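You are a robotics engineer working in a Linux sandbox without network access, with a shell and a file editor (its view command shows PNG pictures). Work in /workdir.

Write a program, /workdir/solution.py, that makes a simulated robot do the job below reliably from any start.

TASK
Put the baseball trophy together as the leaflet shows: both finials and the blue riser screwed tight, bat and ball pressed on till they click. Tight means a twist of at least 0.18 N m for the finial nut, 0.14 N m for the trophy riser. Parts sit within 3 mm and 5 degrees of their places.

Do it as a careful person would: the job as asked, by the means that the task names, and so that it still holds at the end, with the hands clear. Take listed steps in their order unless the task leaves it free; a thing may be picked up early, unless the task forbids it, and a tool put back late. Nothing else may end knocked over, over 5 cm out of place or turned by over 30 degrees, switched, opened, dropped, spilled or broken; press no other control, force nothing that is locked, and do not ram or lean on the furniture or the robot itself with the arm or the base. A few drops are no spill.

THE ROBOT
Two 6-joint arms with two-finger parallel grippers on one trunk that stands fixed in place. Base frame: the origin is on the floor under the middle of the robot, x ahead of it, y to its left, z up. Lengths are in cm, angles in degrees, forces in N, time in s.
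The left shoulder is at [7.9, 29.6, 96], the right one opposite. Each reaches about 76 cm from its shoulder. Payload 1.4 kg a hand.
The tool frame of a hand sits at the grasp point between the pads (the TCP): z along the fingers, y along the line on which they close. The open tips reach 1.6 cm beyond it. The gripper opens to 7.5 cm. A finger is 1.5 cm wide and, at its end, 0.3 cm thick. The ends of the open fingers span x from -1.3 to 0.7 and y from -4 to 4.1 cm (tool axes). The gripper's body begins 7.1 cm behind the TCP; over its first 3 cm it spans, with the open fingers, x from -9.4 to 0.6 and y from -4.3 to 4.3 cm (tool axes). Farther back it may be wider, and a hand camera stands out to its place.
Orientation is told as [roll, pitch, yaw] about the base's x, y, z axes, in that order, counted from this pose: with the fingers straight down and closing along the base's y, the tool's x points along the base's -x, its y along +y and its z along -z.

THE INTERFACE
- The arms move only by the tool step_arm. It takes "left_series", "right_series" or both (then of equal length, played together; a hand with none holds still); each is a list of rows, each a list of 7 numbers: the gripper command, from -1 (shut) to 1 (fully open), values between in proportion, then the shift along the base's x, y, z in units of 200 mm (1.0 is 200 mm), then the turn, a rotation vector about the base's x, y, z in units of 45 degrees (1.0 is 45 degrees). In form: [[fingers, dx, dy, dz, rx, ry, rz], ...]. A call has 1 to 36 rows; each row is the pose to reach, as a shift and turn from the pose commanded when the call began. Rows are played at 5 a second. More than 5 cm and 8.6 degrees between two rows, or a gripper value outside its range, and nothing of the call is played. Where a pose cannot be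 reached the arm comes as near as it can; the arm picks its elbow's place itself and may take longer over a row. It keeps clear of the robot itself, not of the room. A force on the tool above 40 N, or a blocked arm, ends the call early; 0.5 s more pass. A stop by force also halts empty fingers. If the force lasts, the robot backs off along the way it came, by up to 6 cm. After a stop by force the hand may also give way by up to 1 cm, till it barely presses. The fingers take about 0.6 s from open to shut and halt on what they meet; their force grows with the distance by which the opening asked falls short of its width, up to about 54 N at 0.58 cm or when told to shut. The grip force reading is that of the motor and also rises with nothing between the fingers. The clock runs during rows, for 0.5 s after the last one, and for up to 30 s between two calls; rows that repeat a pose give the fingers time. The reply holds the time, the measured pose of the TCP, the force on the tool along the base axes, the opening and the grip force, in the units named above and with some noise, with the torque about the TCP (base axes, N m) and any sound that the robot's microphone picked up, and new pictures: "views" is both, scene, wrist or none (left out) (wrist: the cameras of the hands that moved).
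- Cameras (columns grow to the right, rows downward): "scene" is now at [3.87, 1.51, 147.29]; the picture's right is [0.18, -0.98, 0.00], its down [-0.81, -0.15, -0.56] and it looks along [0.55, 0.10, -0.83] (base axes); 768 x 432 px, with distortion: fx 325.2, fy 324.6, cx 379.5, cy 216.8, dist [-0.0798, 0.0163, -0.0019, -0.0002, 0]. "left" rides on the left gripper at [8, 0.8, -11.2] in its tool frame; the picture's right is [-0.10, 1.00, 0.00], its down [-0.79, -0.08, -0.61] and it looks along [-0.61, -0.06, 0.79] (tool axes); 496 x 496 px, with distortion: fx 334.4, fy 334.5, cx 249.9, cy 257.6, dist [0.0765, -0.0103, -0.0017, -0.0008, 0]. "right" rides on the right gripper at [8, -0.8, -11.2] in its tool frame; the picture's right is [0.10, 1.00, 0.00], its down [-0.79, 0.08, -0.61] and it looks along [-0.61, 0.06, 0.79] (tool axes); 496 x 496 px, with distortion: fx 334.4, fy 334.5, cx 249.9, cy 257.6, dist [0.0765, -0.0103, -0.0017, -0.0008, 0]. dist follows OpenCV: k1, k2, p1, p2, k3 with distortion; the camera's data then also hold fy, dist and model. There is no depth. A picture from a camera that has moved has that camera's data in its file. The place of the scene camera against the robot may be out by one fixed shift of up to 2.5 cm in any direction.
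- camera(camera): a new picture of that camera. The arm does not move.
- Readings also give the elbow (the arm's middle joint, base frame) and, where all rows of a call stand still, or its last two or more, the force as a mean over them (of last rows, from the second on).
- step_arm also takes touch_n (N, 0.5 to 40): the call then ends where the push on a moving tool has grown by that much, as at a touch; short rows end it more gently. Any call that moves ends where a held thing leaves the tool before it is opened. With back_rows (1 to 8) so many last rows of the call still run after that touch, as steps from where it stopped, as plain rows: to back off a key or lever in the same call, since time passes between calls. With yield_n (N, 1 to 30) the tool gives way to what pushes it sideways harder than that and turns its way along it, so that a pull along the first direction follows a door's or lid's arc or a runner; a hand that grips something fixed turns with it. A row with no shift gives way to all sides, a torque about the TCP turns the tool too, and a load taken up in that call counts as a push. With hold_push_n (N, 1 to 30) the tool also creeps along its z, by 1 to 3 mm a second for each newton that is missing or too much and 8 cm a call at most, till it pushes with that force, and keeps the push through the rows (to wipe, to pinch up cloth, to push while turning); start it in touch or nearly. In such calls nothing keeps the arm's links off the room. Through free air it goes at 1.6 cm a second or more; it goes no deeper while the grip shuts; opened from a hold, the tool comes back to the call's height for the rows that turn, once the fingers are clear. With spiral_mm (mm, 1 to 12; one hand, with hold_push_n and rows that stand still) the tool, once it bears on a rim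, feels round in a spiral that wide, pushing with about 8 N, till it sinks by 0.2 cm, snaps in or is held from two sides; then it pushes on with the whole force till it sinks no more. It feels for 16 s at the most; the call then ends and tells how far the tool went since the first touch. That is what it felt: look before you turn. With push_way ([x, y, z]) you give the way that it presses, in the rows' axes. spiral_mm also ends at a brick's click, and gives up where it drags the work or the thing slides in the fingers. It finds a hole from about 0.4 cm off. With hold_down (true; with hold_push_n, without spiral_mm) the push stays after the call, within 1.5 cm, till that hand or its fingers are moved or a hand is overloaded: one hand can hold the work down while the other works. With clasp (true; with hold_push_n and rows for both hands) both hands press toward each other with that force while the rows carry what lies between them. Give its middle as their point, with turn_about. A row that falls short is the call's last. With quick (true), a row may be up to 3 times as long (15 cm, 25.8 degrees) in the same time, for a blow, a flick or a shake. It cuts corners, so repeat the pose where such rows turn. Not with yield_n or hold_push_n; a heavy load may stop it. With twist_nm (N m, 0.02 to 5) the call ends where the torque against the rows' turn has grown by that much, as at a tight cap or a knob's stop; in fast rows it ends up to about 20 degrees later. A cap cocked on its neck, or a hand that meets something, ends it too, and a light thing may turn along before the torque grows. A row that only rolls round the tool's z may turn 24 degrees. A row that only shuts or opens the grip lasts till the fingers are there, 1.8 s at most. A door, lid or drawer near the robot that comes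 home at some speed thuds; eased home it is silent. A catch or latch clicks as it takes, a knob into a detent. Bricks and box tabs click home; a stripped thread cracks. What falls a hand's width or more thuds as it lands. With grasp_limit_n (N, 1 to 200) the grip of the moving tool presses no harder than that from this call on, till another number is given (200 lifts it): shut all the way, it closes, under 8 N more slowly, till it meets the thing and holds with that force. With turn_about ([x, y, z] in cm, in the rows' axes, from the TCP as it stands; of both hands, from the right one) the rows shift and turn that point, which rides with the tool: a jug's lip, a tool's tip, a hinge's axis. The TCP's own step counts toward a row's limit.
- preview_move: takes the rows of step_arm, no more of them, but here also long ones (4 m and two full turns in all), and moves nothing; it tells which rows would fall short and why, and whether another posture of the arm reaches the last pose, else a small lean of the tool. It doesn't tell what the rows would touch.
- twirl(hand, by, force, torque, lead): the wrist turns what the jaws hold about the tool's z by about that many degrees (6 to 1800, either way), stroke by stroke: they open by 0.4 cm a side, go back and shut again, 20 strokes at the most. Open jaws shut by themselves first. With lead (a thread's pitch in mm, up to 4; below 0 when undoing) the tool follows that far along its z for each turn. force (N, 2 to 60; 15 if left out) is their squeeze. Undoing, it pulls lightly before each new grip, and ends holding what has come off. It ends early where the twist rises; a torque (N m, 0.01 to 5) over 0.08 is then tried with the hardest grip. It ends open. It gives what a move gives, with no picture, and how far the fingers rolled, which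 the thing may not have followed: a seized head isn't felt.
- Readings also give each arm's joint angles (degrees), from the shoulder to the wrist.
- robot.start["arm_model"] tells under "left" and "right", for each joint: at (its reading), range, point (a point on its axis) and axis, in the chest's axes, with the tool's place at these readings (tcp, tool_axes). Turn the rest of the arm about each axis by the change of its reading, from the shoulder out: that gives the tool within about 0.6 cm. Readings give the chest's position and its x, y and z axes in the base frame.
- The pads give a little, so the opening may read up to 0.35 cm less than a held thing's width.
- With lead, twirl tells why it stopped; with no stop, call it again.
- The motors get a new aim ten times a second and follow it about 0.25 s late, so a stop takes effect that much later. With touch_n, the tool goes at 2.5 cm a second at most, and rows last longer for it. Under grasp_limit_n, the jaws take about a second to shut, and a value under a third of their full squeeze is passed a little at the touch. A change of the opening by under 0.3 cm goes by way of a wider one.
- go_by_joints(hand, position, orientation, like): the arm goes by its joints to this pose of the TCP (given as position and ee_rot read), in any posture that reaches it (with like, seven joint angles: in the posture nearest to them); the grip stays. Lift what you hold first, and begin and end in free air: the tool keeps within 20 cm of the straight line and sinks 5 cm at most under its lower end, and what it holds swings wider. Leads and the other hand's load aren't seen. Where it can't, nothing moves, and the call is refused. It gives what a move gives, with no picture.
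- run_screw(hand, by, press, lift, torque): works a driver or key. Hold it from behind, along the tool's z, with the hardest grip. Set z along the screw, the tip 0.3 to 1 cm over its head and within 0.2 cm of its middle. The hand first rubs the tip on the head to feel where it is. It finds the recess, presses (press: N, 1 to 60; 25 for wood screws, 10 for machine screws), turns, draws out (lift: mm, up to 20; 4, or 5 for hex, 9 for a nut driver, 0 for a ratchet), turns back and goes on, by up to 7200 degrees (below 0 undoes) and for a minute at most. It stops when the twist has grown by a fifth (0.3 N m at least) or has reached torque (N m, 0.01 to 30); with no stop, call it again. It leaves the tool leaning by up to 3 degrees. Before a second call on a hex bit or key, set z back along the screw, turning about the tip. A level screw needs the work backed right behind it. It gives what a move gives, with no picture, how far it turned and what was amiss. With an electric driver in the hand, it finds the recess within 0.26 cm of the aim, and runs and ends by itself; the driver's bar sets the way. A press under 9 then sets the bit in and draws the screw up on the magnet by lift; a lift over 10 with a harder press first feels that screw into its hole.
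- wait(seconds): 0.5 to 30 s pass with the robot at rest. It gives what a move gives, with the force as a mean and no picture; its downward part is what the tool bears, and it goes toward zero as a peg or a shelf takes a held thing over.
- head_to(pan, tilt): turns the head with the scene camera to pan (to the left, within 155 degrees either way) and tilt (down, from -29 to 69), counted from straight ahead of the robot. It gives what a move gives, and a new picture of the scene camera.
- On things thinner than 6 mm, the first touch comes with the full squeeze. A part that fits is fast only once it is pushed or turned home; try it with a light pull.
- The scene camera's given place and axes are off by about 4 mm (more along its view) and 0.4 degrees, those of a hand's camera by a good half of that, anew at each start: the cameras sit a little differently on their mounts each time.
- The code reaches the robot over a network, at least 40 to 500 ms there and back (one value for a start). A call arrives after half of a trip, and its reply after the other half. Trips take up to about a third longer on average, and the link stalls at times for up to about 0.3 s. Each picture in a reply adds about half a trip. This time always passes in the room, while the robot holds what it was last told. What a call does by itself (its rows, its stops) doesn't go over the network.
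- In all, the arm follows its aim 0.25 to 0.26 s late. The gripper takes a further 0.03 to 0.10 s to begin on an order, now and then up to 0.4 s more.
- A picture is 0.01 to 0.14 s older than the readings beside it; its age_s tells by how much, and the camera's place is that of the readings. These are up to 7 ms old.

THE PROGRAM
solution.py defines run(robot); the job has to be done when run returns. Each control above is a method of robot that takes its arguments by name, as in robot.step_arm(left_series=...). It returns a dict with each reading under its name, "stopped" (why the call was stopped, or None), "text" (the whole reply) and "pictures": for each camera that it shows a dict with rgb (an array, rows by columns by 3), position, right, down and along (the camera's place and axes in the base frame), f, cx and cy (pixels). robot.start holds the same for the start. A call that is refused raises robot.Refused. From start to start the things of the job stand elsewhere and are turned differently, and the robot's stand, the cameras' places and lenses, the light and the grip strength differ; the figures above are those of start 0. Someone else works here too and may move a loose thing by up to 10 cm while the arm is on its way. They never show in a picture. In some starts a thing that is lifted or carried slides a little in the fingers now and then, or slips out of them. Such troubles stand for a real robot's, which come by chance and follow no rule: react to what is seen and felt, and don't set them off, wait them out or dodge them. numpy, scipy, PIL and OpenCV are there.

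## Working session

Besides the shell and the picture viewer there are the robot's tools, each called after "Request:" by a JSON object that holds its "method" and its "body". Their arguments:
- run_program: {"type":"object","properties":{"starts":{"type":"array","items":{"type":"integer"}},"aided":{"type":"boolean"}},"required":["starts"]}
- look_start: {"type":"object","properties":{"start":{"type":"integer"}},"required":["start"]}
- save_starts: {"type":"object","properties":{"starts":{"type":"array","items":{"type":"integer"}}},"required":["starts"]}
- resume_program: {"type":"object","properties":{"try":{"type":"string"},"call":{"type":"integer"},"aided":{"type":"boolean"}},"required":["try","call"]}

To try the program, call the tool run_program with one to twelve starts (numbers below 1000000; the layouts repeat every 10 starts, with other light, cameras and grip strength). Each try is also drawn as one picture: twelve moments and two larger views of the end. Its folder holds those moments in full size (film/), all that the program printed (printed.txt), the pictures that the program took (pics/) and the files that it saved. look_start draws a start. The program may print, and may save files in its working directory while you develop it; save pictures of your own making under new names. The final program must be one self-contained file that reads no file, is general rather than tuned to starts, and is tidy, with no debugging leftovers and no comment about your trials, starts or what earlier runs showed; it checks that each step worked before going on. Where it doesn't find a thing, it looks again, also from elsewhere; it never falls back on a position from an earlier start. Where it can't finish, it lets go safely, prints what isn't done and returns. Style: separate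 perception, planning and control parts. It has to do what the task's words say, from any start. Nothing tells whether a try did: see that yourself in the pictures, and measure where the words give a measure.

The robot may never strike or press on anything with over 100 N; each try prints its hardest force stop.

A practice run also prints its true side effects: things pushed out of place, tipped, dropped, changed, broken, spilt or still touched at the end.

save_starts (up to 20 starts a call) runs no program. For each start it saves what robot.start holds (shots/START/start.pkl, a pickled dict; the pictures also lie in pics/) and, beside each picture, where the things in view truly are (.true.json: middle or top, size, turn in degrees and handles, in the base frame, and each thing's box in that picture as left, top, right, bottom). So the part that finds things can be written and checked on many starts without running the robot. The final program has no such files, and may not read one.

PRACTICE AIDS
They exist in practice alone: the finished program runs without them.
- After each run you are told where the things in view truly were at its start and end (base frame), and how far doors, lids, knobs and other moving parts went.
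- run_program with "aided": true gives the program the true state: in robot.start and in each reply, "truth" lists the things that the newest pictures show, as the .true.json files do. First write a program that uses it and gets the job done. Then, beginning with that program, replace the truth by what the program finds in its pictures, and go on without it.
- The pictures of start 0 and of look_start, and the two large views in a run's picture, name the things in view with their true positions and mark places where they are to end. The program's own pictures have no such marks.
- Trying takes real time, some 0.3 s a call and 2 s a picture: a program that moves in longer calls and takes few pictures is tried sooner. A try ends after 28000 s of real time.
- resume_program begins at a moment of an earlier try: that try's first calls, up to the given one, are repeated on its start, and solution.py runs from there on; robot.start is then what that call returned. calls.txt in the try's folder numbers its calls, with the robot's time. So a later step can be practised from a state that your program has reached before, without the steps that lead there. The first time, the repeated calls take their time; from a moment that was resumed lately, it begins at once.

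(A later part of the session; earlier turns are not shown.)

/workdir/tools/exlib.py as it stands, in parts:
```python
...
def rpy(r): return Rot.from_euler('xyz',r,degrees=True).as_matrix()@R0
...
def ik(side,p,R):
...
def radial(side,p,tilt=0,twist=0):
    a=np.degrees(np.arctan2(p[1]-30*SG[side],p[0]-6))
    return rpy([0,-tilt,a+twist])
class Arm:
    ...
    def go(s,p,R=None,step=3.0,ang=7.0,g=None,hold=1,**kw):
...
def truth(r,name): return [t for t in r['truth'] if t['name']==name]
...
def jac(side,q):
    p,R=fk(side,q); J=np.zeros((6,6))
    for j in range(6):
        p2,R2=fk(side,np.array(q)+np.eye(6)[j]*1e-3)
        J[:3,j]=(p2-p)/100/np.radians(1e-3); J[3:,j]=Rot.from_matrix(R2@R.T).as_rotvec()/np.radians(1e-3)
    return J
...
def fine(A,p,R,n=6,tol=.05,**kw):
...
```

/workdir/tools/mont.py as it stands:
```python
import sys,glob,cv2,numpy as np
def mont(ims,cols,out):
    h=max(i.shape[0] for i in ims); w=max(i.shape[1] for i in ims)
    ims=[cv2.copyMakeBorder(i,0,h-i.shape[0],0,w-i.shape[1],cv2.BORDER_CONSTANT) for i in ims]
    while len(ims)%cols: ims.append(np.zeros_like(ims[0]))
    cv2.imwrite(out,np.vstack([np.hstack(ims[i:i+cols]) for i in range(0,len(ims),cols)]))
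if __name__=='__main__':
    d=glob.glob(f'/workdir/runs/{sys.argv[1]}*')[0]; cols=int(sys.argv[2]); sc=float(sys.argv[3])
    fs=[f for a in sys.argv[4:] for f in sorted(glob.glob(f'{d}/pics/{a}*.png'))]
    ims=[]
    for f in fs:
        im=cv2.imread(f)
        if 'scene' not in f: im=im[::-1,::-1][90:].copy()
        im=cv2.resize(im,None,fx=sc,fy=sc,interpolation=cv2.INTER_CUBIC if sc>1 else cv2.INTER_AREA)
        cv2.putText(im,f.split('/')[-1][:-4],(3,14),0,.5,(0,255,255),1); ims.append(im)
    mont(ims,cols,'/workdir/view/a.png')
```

View /workdir/view/a.png

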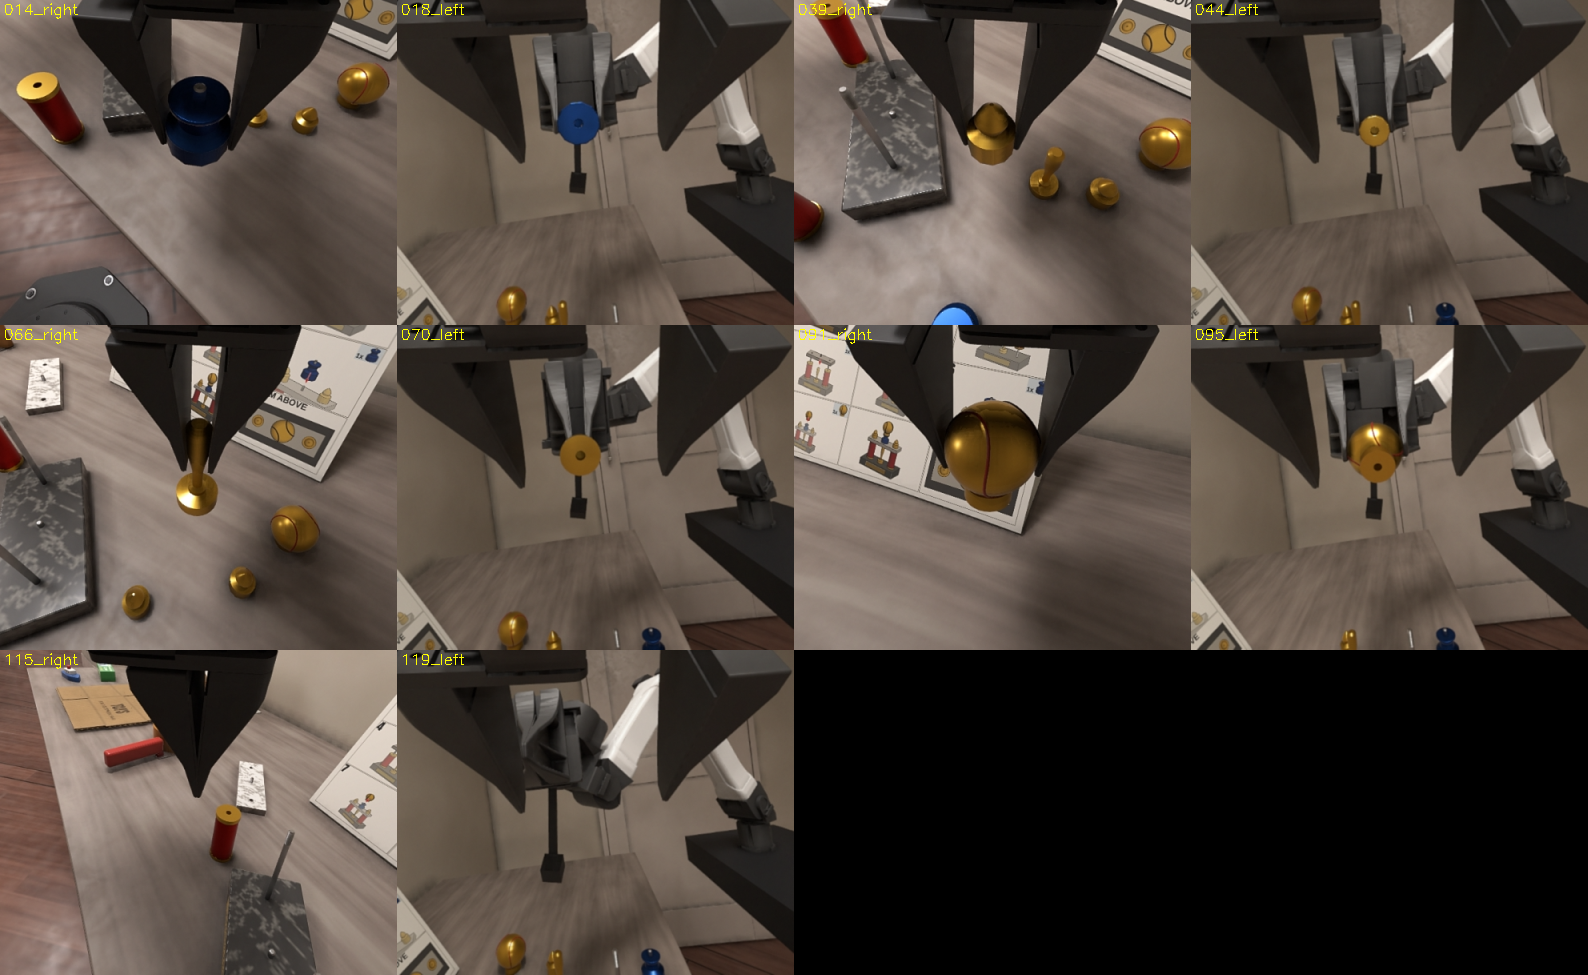

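```bash
cd /workdir; python3 - <<'EOF'
import sys; sys.path.insert(0,'/workdir/tools')
from exlib import *
import glob
L=pickle.load(open(glob.glob('runs/006*/log.pkl')[0],'rb'))
D=[];T=[]
for side,p,R,r in L:
    if r['clock']>140 or r['stopped'] or r[side+'_gripper_force']>5 or side=='left': continue
    c=ik(side,p,R); q=ik(side,r[side+'_position'],rpy(r[side+'_ee_rot']))
    if c is None or abs(q-c).max()>3.5: continue
    w=np.r_[r[side+'_force'],r[side+'_moment']]
    D.append(q-c); T.append(jac(side,q).T@w)
D=np.array(D);T=np.array(T); print(len(D))
for j in range(6):
    k=np.polyfit(T[:,j],D[:,j],1); print(j,'deg/Nm',k,'res',np.std(D[:,j]-np.polyval(k,T[:,j])), 'sd',D[:,j].std())
for side,p,R,r in L[:40]:
    if r['stopped'] or 1:
        c=ik(side,p,R); q=ik(side,r[side+'_position'],rpy(r[side+'_ee_rot']))
        w=np.r_[r[side+'_force'],r[side+'_moment']]
        print(r['clock'],side,q-c,jac(side,q).T@w)
import cv2
ims=[cv2.resize(cv2.imread(glob.glob(f'runs/006*/pics/{n}_left.png')[0])[::-1,::-1][190:290,180:280],None,fx=3,fy=3,interpolation=cv2.INTER_CUBIC) for n in ('018','044','070','095')]
cv2.imwrite('view/a.png',np.hstack(ims))
EOF
cat tools/exlib.py > solution.py; cat >> solution.py <<'EOF'
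def run(robot):
    R=Arm(robot,'right'); L=Arm(robot,'left')
    b=truth(robot.start,'trophy base')[0]; y=np.radians(b['yaw'])
    p=np.array(b['centre'])+5.8*np.array([np.cos(y),np.sin(y),0]); p[2]=80
    O=radial('right',p,35,0)
    R.go(p+[-5,-5,15],O); R.go(p+[0,0,11],O); R.go(p+[0,0,2],O); fine(R,p,O)
    R.go(R.p,g=-1,hold=4,grasp_limit_n=200,views='both')
    for k in range(6):
        r=R.go(R.p+[-1.5,-2,0],views='wrist' if k==5 else 'none'); print(truth(r,'trophy base'))
    R.go(R.p,g=1,hold=4)
    r=R.go(R.p+[0,0,12],views='both'); print(truth(r,'trophy base'))
    R.go([45,-25,100],rpy([0,-45,0]))
    L.go([45,10,100],rpy([0,-45,-60]))
    L.go([45,5,100],rpy([0,-55,-90]),views='wrist')
EOF
```

```text
36
0 deg/Nm [0.24 0.03] res 0.18675629910433386 sd 0.19586444674018616
1 deg/Nm [ 0.7  -0.28] res 1.154550363627385 sd 1.4376308334111263
2 deg/Nm [0.57 0.07] res 0.5387074262021118 sd 0.8680675825312097
3 deg/Nm [-0.2   0.44] res 1.1345319528464706 sd 1.148265207244671
4 deg/Nm [ 2.74 -0.15] res 0.4534945387277147 sd 0.552560896470536
5 deg/Nm [ 6.77 -0.1 ] res 0.31768650091315315 sd 0.49145045990601244
2.8 left [-0.33 -1.11  1.16  0.56  0.74  0.8 ] [0.04 0.83 2.08 1.51 0.03 0.19]
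5.2 left [ 0.51 -1.12  1.31 -1.12  1.71  1.27] [1.38 0.96 1.83 1.2  0.07 0.25]
6.2 right [-0.02  0.01 -0.01  0.    0.   -0.02] [ 0.12  0.04  0.01 -0.01 -0.08 -0.02]
9.4 right [-0.16 -1.    1.34 -0.33 -0.6  -0.72] [ 0.06  0.33  1.66  1.31 -0.04 -0.06]
11.2 right [-0.02 -0.96 -0.68  1.05 -0.6  -0.38] [ 0.05 -0.63 -0.19  0.23 -0.04 -0.05]
12.4 right [ 0.06 -1.54 -0.35  1.79 -0.9  -0.7 ] [-0.31 -3.06 -1.81  0.12 -0.23 -0.09]
13.6 right [-0.03  1.43  1.14  0.92 -0.79 -0.59] [ 0.26  0.95  0.56  0.02 -0.16 -0.01]
14.8 right [ 0.06 -1.27 -0.36 -0.66  0.6   0.6 ] [-0.   -0.66  0.13  0.43 -0.07  0.08]
15.8 right [-0.04  1.5  -0.42  0.92  0.5   0.6 ] [ 0.23  0.04 -1.04 -0.88 -0.09  0.1 ]
19.0 right [-0.01  1.49 -0.46  0.97  0.4   0.53] [-0.14 -0.68 -0.82 -0.29  0.04  0.06]
20.9 right [-0.16  1.25  1.28 -1.42 -0.09 -0.32] [-0.19  0.59  0.47 -0.07  0.07 -0.02]
23.1 right [-0.27  0.73  1.27  0.67  1.03  1.09] [-0.51  0.73  0.7   0.32  0.29  0.05]
25.9 right [ 0.36 -0.91 -1.05  2.29  1.07 -1.08] [-0.34 -1.   -1.08 -0.36  0.24  0.  ]
28.9 right [-0.33 -1.25  1.33 -0.97 -0.96 -0.91] [-0.01  1.    2.31  1.7   0.04  0.04]
31.1 right [ 0.36 -0.99 -0.84 -0.46 -0.64 -1.1 ] [-0.23 -0.29 -0.16  0.02  0.03 -0.06]
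32.9 right [ 0.36 -1.05 -0.5   0.95 -0.61 -0.5 ] [ 0.48 -0.36 -0.26  0.03 -0.28  0.04]
35.2 right [ 0.48 -1.39 -0.67  1.07 -0.71 -0.48] [ 0.19 -0.37  0.04  0.21 -0.12  0.04]
37.4 right [ 0.45 -1.38 -0.68  1.07 -0.71 -0.5 ] [ 0.08 -0.38 -0.33 -0.08 -0.03 -0.  ]
40.1 right [ 0.13  1.21  1.04 -1.14 -0.59 -0.53] [ 0.06  0.86  0.75  0.02 -0.01 -0.04]
41.7 right [ 0.36 -1.34  1.24 -1.19 -0.51 -0.57] [-0.25  0.96  2.08  1.8   0.1  -0.08]
43.5 right [ 0.43 -1.25 -0.52  0.77 -0.51 -0.29] [ 0.27 -0.91 -0.54  0.03 -0.17  0.03]
44.7 right [ 0.21 -1.71 -0.66  1.66 -0.59 -0.8 ] [ 0.34 -1.57 -0.86  0.01 -0.06 -0.02]
45.7 right [-0.27 -2.14 -0.88  2.31  0.6  -0.79] [-0.46 -2.43 -0.89  0.5   0.2  -0.13]
46.7 right [ 0.06 -2.5  -1.08  2.87  0.6  -0.77] [-0.06 -2.85 -1.29  0.31  0.12 -0.03]
47.7 right [-0.21 -2.79 -1.36  3.45  0.6  -0.76] [-0.29 -2.87 -0.83  0.81  0.22 -0.07]
48.7 right [ 0.05 -3.14 -1.22  3.84  0.8  -0.53] [ 0.3  -3.67 -1.93  0.12  0.14 -0.03]
49.7 right [ 0.06 -3.1  -1.39  4.22  0.9   0.78] [ 0.22 -3.23 -0.99  0.77  0.23  0.05]
53.5 right [ 0.07 -2.78 -1.19  2.8  -0.8   0.68] [ 0.31 -4.78 -3.03 -0.28 -0.23  0.08]
55.5 right [-0.04  1.4   1.78 -1.47 -0.7  -0.06] [-0.23  0.84  0.65  0.14  0.07 -0.03]
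57.8 right [-0.26  1.66 -1.37  1.44  0.85  0.94] [-0.11 -0.88 -2.29 -1.78  0.02 -0.07]
60.6 right [ 0.36 -1.12 -0.55  1.92  1.26 -0.92] [ 0.16 -0.94 -0.96 -0.33  0.11  0.02]
63.5 right [-0.31 -1.24  1.57 -1.21 -0.77 -0.82] [-0.05  0.93  2.14  1.55  0.04  0.07]
65.7 right [ 0.3  -0.7   0.5  -0.49 -0.71 -0.92] [-0.11  1.15  2.45  2.05 -0.04 -0.03]
67.5 right [ 0.42 -1.19 -0.72  1.12 -0.71 -0.5 ] [-0.44 -0.27 -0.24 -0.04  0.14 -0.07]
69.5 right [ 0.39 -1.36 -1.13  1.09 -0.71 -0.53] [ 0.61 -0.75 -0.28  0.19 -0.26  0.04]
71.5 right [-0.27 -1.49 -0.59  0.57  0.19 -0.49] [ 0.37 -1.76 -1.06 -0.1   0.04 -0.03]
74.2 right [-0.35  1.47  1.22 -1.19  0.21 -0.38] [-0.54  0.77  0.38 -0.15  0.26 -0.1 ]
75.4 right [-0.15 -1.77  1.57  0.2   0.26 -0.43] [-0.1   0.82  2.17  2.22  0.07 -0.02]
77.0 right [-0.06 -1.37 -0.68  1.05  0.27 -0.33] [-0.3  -0.92 -0.65 -0.09  0.14 -0.08]
78.4 right [-0.08 -1.36 -0.79  1.08  0.6  -0.75] [-0.13 -0.97 -0.63 -0.07  0.1  -0.06]
```

Request:
{"method": "run_program", "body": {"starts": [9], "aided": true}}

```text
start 9: the program crashed; ended at 7 s after 3 calls; force stops 0; side effects: none; picture: runs/007_start9/film.png
truly, at the start (base frame, cm): trophy base middle [62.2, 9.1, 81.0], turned -101.0 degrees; trophy column middle [43.0, 7.8, 78.0], turned -172.0 degrees; trophy column middle [41.7, 26.2, 78.0], turned 154.0 degrees; marble slab middle [54.5, 24.5, 75.3], turned 63.0 degrees; little bat middle [42.2, 18.1, 77.6], turned -123.0 degrees; finial nut middle [52.1, -6.1, 75.7], turned 35.0 degrees; finial nut middle [43.7, -20.6, 75.7], turned -83.0 degrees; trophy riser middle [55.5, -10.4, 76.2], turned 18.0 degrees; trophy ball middle [50.3, -25.8, 76.9], turned 139.0 degrees
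truly, at the end (base frame, cm): trophy base middle [62.2, 9.1, 81.0], turned -101.0 degrees; trophy column middle [43.0, 7.8, 78.0], turned -172.0 degrees; trophy column middle [41.7, 26.2, 78.0], turned 154.0 degrees; marble slab middle [54.5, 24.5, 75.3], turned 63.0 degrees; little bat middle [42.2, 18.1, 77.6], turned -123.0 degrees; finial nut middle [52.1, -6.1, 75.7], turned 35.0 degrees; finial nut middle [43.7, -20.6, 75.7], turned -83.0 degrees; trophy riser middle [55.5, -10.4, 76.2], turned 18.0 degrees; leaflet middle [88.6, 4.4, 87.3], turned -93.0 degrees
4.4 right cmd [56.09 -1.59 95.  ] [ -0.  -35.   31.2] err [0.17 0.2  1.02] dq [-0.17 -0.99  0.13 -0.72 -0.83  0.32] F [-5.8, -3.1, -2.6] w 7.48 0.1 stop None
5.5 right cmd [61.09  3.41 91.  ] [ -0.  -35.   31.2] err [-2.96 -3.3   3.61] dq None F [-2.6, -2.3, -0.4] w 7.48 0.2 stop None
6.9 right cmd [61.09  3.41 82.  ] [ -0.  -35.   31.2] err [-4.1  -3.89  1.43] dq None F [-0.9, -0.5, -0.4] w 7.48 0.1 stop None
Traceback (most recent call last):
  File "solution.py", line 89, in run
    R.go(p+[-5,-5,15],O); R.go(p+[0,0,11],O); R.go(p+[0,0,2],O); fine(R,p,O)
                                                                 ~~~~^^^^^^^
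  File "solution.py", line 75, in fine
    q=ik(A.side,A.pos(),A.rot()); c=ik(A.side,A.p,A.R); e=qs-q
                                                          ~~^~
TypeError: unsupported operand type(s) for -: 'NoneType' and 'float'
```

View /workdir/view/a.png

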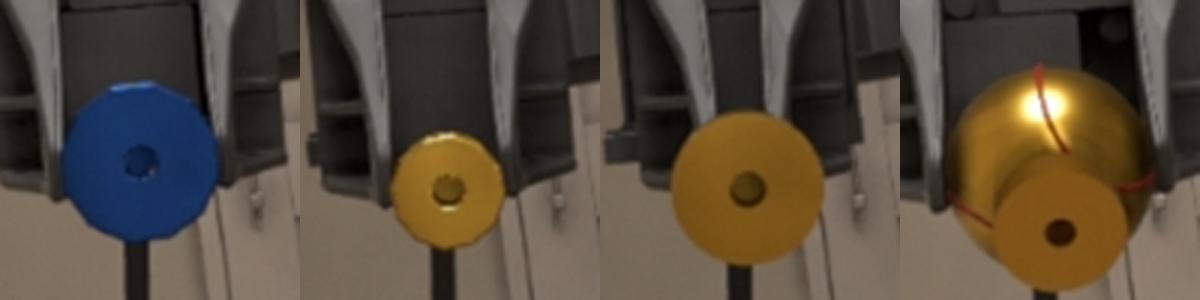

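```bash
cd /workdir; cat tools/exlib.py > solution.py; cat >> solution.py <<'EOF'
def run(robot):
    R=Arm(robot,'right'); L=Arm(robot,'left')
    b=truth(robot.start,'trophy base')[0]; y=np.radians(b['yaw'])
    p=np.array(b['centre'])+5.8*np.array([np.cos(y),np.sin(y),0]); p[2]=80
    O=radial('right',p,42,0)
    R.go(p+[-7,-5,13],O); R.go(p+[-5,-4,3],O,views='wrist'); R.go(p+[0,0,0],O); fine(R,p,O,3)
    R.go(R.p,g=-1,hold=4,grasp_limit_n=200,views='both')
    for k in range(7):
        r=R.go(R.p+[-1.5,-2,0],views='wrist' if k==6 else 'none'); print(truth(r,'trophy base'))
    R.go(R.p,g=1,hold=4)
    R.go(R.p+[-3,-3,3])
    r=R.go(R.p+[0,0,12],views='both'); print(truth(r,'trophy base'))
    R.go([45,-25,100],rpy([0,-45,0]))
    L.go([45,15,100],rpy([0,-45,-40]))
    L.go([45,5,100],rpy([0,-50,-90]),views='wrist')
EOF
```

```text
(no output)
```

Request:
{"method": "run_program", "body": {"starts": [7], "aided": true}}

```text
start 7: the program ran to its end; ended at 36 s after 20 calls; force stops 0; side effects: none; picture: runs/008_start7/film.png
truly, at the start (base frame, cm): trophy base middle [58.9, 4.4, 81.0], turned -99.0 degrees; trophy column middle [40.4, 24.7, 78.0], turned 17.0 degrees; trophy column middle [49.2, 23.0, 78.0], turned 37.0 degrees; marble slab middle [59.3, 25.7, 75.3], turned 128.0 degrees; little bat middle [40.5, -4.0, 77.6], turned 16.0 degrees; finial nut middle [55.5, -17.8, 75.7], turned 155.0 degrees; finial nut middle [45.6, -7.4, 75.7], turned 118.0 degrees; trophy riser middle [44.8, 8.6, 76.2], turned -177.0 degrees; trophy ball middle [66.2, -28.5, 76.9], turned 44.0 degrees
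truly, at the end (base frame, cm): trophy base middle [51.0, -6.4, 81.0], turned -113.0 degrees; trophy column middle [40.4, 24.7, 78.0], turned 17.0 degrees; trophy column middle [49.2, 23.0, 78.0], turned 37.0 degrees; marble slab middle [59.3, 25.7, 75.3], turned 128.0 degrees; little bat middle [40.5, -4.0, 77.6], turned 16.0 degrees; finial nut middle [55.5, -17.8, 75.7], turned 155.0 degrees; finial nut middle [44.5, -7.5, 75.7], turned 99.0 degrees; trophy riser middle [44.8, 8.6, 76.2], turned -177.0 degrees; trophy ball middle [66.2, -28.5, 76.9], turned 44.0 degrees
rr [1.86 3.48 1.74] dq [ 1.76  1.13 -2.37 -5.87 -1.87  1.44] F [9.1, 8.2, 0.9] w 0.53 54.8 stop None
[{'name': 'trophy base', 'centre': [56.5, 1.9, 81.0], 'size': [18.0, 8.5, 13.9], 'yaw': -108.0, 'tilt': 0, 'foot_top_z': [74.0, 87.9]}]
17.6 right cmd [51.03 -9.38 77.81] [ -0.1 -40.   28.6] err [1.83 3.58 1.71] dq [ 1.97  1.1  -2.3  -5.78 -2.07  1.5 ] F [7.6, 9.7, -0.6] w 0.52 54.5 stop None
[{'name': 'trophy base', 'centre': [55.1, 0.0, 81.0], 'size': [18.0, 8.5, 13.9], 'yaw': -109.0, 'tilt': 0, 'foot_top_z': [74.0, 87.9]}]
18.8 right cmd [ 49.53 -11.38  77.81] [ -0.1 -40.   28.6] err [1.88 3.56 1.66] dq [ 2.    1.14 -2.31 -5.64 -2.49  1.38] F [7.9, 8.4, -0.1] w 0.52 54.8 stop None
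[{'name': 'trophy base', 'centre': [53.7, -2.0, 81.0], 'size': [18.0, 8.5, 13.9], 'yaw': -110.0, 'tilt': 0, 'foot_top_z': [74.0, 87.9]}]
20.0 right cmd [ 48.03 -13.38  77.81] [ -0.1 -40.   28.6] err [1.91 3.44 1.62] dq [ 2.02  1.07 -2.23 -5.41 -2.6   1.47] F [7.0, 9.7, -0.7] w 0.52 55.4 stop None
[{'name': 'trophy base', 'centre': [52.4, -4.2, 81.0], 'size': [18.0, 8.5, 13.9], 'yaw': -111.0, 'tilt': 0, 'foot_top_z': [74.0, 87.9]}]
21.2 right cmd [ 46.53 -15.38  77.81] [ -0.1 -40.   28.6] err [1.87 3.23 1.6 ] dq [ 1.94  0.84 -1.84 -5.38 -2.92  1.27] F [7.1, 8.7, 0.2] w 0.52 55.1 stop None
[{'name': 'trophy base', 'centre': [51.0, -6.4, 81.0], 'size': [18.0, 8.5, 13.9], 'yaw': -113.0, 'tilt': 0, 'foot_top_z': [74.0, 87.9]}]
23.5 right cmd [ 46.53 -15.38  77.81] [ -0.1 -40.   28.6] err [1.89 0.7  1.06] dq [-0.15  0.5  -1.24 -3.59 -0.5   0.69] F [4.4, 2.1, -1.1] w 7.43 0.1 stop None
24.9 right cmd [ 43.53 -18.38  80.81] [ -0.1 -40.   28.6] err [ 0.74  0.14 -0.  ] dq [ 0.18  0.98 -0.85 -1.14  0.82  0.8 ] F [3.4, 1.1, -2.5] w 7.43 0.1 stop None
26.7 right cmd [ 43.53 -18.38  92.81] [ -0.1 -40.   28.6] err [ 0.05 -0.08 -0.89] dq [ 0.06  0.97  0.89 -1.49  0.58  0.5 ] F [-0.5, -0.5, -1.6] w 7.43 0.1 stop None
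[{'name': 'trophy base', 'centre': [51.0, -6.4, 81.0], 'size': [18.0, 8.5, 13.9], 'yaw': -113.0, 'tilt': 0, 'foot_top_z': [74.0, 87.9]}]
29.1 right cmd [ 45 -25 100] [  0. -45.   0.] err [-0.12  0.32 -1.19] dq [ 0.16  0.83  1.36 -1.2  -1.1  -1.21] F [0.1, -0.3, -3.0] w 7.43 0.0 stop None
32.9 left cmd [ 45  15 100] [  0. -45. -40.] err [-0.62  0.75 -0.45] dq [-0.4  -0.72  0.96  1.25  0.8  -0.49] F [-3.1, 1.3, -1.8] w 7.51 0.0 stop None
35.5 left cmd [ 45   5 100] [ -0. -50. -90.] err [0.19 0.64 0.19] dq [-0.51 -1.52  1.75 -1.63  1.2   1.31] F [-6.3, 2.1, -3.0] w 7.51 0.0 stop None
```

```bash
cd /workdir; python3 tools/mont.py 008 4 .7 00[1-9] 01 02 03
```

```text
(no output)
```

View /workdir/view/a.png

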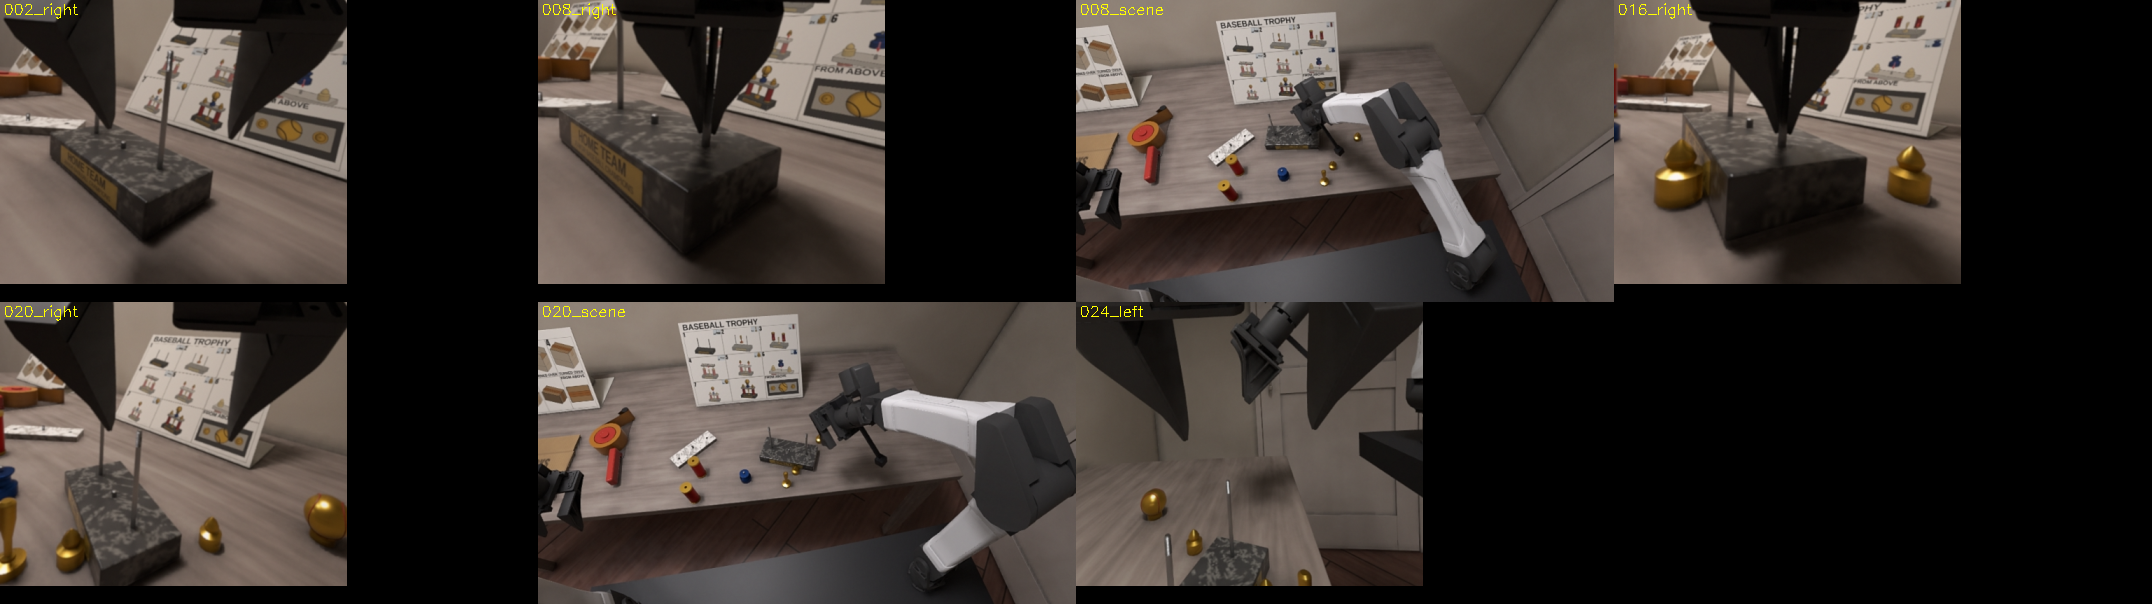

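```bash
cd /workdir; cat > tools/crop.py <<'EOF'
import sys,glob,cv2,numpy as np
sys.path.insert(0,'/workdir/tools')
from mont import mont
def crop(run,name,x0,y0,w,h,sc,gamma=1.0,grid=20):
    im=cv2.imread(glob.glob(f'/workdir/runs/{run}*/pics/{name}*.png')[0])
    if 'scene' not in name: im=im[::-1,::-1]
    im=(255*(im/255.)**gamma).astype(np.uint8)
    c=cv2.resize(im[y0:y0+h,x0:x0+w],None,fx=sc,fy=sc,interpolation=cv2.INTER_CUBIC)
    for x in range(-(-x0//grid)*grid,x0+w,grid):
        X=int((x-x0+.5)*sc); cv2.line(c,(X,0),(X,8),(0,255,255)); cv2.putText(c,str(x),(X+1,18),0,.35,(0,255,255))
        for y in range(-(-y0//grid)*grid,y0+h,grid): cv2.circle(c,(X,int((y-y0+.5)*sc)),1,(0,255,0),-1)
    for y in range(-(-y0//grid)*grid,y0+h,grid):
        Y=int((y-y0+.5)*sc); cv2.putText(c,str(y),(1,Y+4),0,.35,(0,255,255))
    return c
EOF
python3 - <<'EOF'
import sys; sys.path.insert(0,'/workdir/tools')
from crop import *
mont([crop('005','007',0,0,496,310,2,.5),crop('006','115',0,0,496,310,2,.5)],2,'view/a.png')
mont([crop('008','024',100,0,396,250,2,.5),crop('006','119',130,20,200,280,2,.5)],2,'view/b.png')
EOF
```

```text
(no output)
```

View /workdir/view/a.png

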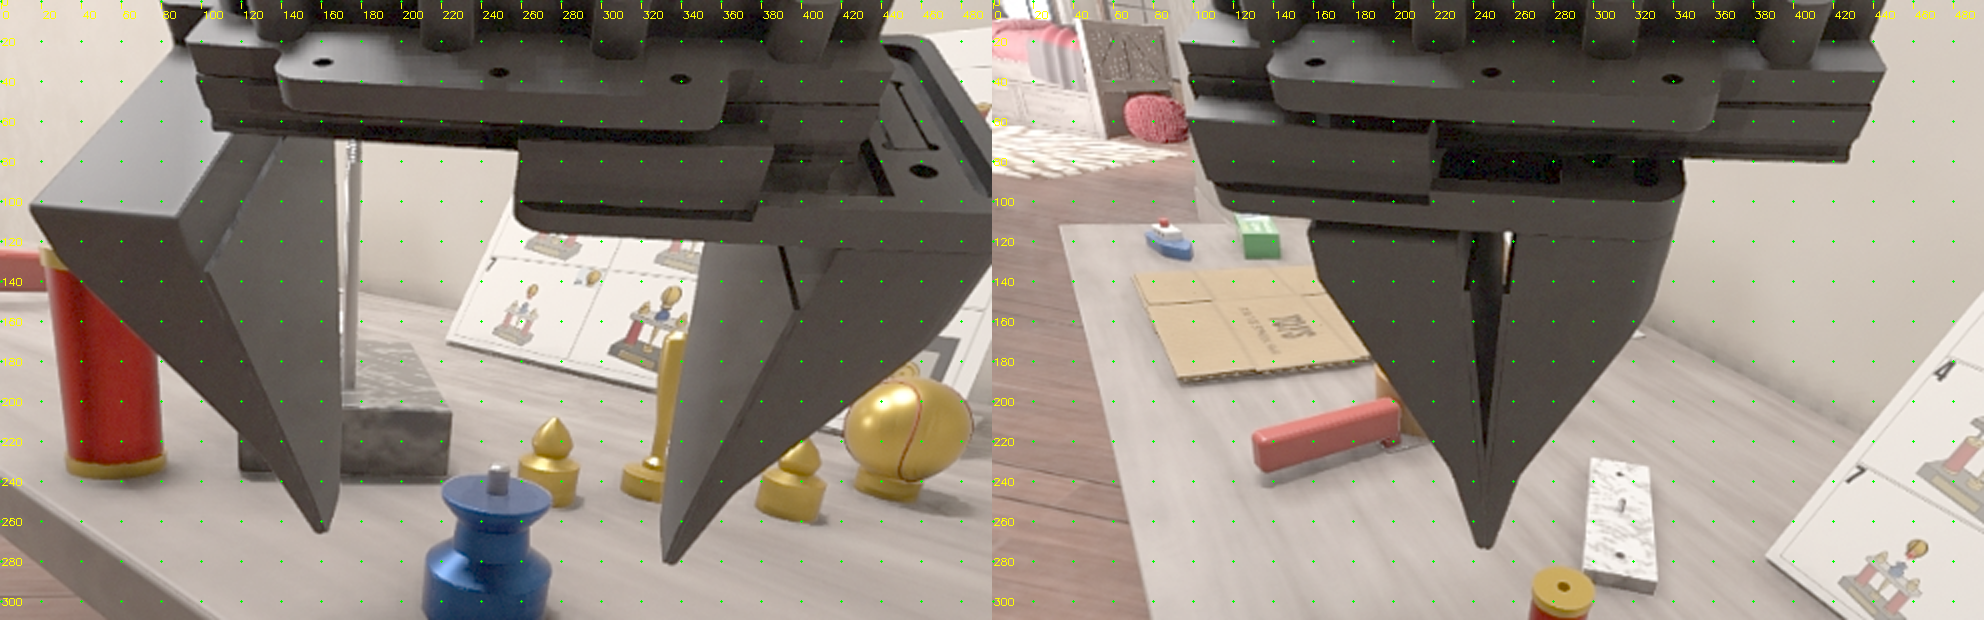

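```bash
cd /workdir; python3 - <<'EOF'
import sys; sys.path.insert(0,'/workdir/tools')
from exlib import *
K=np.array([[334.4,0,249.9],[0,334.5,257.6],[0,0,1]]);D=np.array([0.0765,-0.0103,-0.0017,-0.0008,0])
C=np.array([8,-.8,-11.2]);R=np.array([[0.097,0.995,0],[-0.787,0.077,-0.612],[-0.609,0.059,0.791]]).T
def ray(u,v):
    x=cv2.undistortPoints(np.array([[[495.-u,495.-v]]]),K,D)[0,0]; return R@np.r_[x,1]
def on(u,v,ax,val):
    r=ray(u,v); return C+r*(val-C[ax])/r[ax]
print('left finger inner'); 
for p in [(163,264),(169,245),(169,200),(167,70),(103,135),(125,190),(145,235),(140,68)]: print(p,on(*p,1,3.75))
print('right finger inner')
for p in [(332,280),(330,260),(334,210),(352,122),(398,153),(370,205),(345,255),(391,123)]: print(p,on(*p,1,-3.75))
def tri(a,b,s):
    # a open, b shut
    r1=ray(*a);r2=ray(*b); c2=C+[0,s*3.75,0]
    t=np.linalg.lstsq(np.c_[r1,-r2],c2-C,rcond=None)[0]; return C+t[0]*r1, c2+t[1]*r2
print(tri((157,265),(241,272),1),tri((339,281),(249,273),-1))
print(tri((103,135),(237,144),1),tri((398,153),(258,146),-1))
print(tri((140,225),(229,235),1),tri((366,246),(262,238),-1))
print(tri((16,103),(158,114),1),tri((470,166),(330,150),-1))
print(tri((260,112),(114,103),-1))
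for p in [(105,63),(430,79)]: print(on(*p,0,0.6), on(*p,2,-7.1))
EOF
python3 -c "
import cv2,glob
fs=sorted(glob.glob('/workdir/runs/008*/film/*.png')); print(fs, cv2.imread(fs[0]).shape)"
```

```text
left finger inner
(163, 264) [-0.04  3.75  1.7 ]
(169, 245) [-1.16  3.75  1.74]
(169, 200) [-2.47  3.75  0.02]
(167, 70) [-5.63  3.75 -4.34]
(103, 135) [ 0.64  3.75 -5.65]
(125, 190) [ 0.64  3.75 -3.63]
(145, 235) [ 0.5   3.75 -1.14]
(140, 68) [-2.94  3.75 -5.7 ]
right finger inner
(332, 280) [ 0.4  -3.75  1.15]
(330, 260) [-0.68 -3.75  1.24]
(334, 210) [-2.43 -3.75 -0.14]
(352, 122) [-3.74 -3.75 -3.66]
(398, 153) [ 1.21 -3.75 -6.08]
(370, 205) [ 0.94 -3.75 -4.02]
(345, 255) [ 0.66 -3.75 -1.08]
(391, 123) [ 0.07 -3.75 -6.12]
(array([0.25, 3.88, 1.36]), array([0.26, 3.88, 1.36])) (array([ 0.52, -3.99,  0.98]), array([ 0.51, -3.99,  0.97]))
(array([ 0.37,  3.92, -5.45]), array([ 0.36,  3.92, -5.46])) (array([ 0.26, -4.16, -5.37]), array([ 0.27, -4.16, -5.36]))
(array([-0.53,  4.43, -0.41]), array([-0.43,  4.43, -0.33])) (array([ 0.4 , -4.44, -1.37]), array([ 0.4 , -4.44, -1.37]))
(array([ 0.24,  6.01, -6.14]), array([ 0.24,  6.01, -6.14])) (array([ 0.17, -6.17, -4.97]), array([ 0.02, -6.18, -5.17]))
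(array([ 0.29, -0.43, -6.4 ]), array([ 0.29, -0.43, -6.4 ]))
[ 0.6   3.05 -7.53] [-0.27  3.5  -7.1 ]
[ 0.6  -3.97 -7.5 ] [-0.21 -4.31 -7.1 ]
['/workdir/runs/008_start7/film/00_0s.png', '/workdir/runs/008_start7/film/01_6s.png', '/workdir/runs/008_start7/film/02_6s.png', '/workdir/runs/008_start7/film/03_12s.png', '/workdir/runs/008_start7/film/04_18s.png', '/workdir/runs/008_start7/film/05_18s.png', '/workdir/runs/008_start7/film/06_24s.png', '/workdir/runs/008_start7/film/07_24s.png', '/workdir/runs/008_start7/film/08_27s.png', '/workdir/runs/008_start7/film/09_33s.png', '/workdir/runs/008_start7/film/10_33s.png', '/workdir/runs/008_start7/film/11_36s.png'] (400, 640, 3)
```

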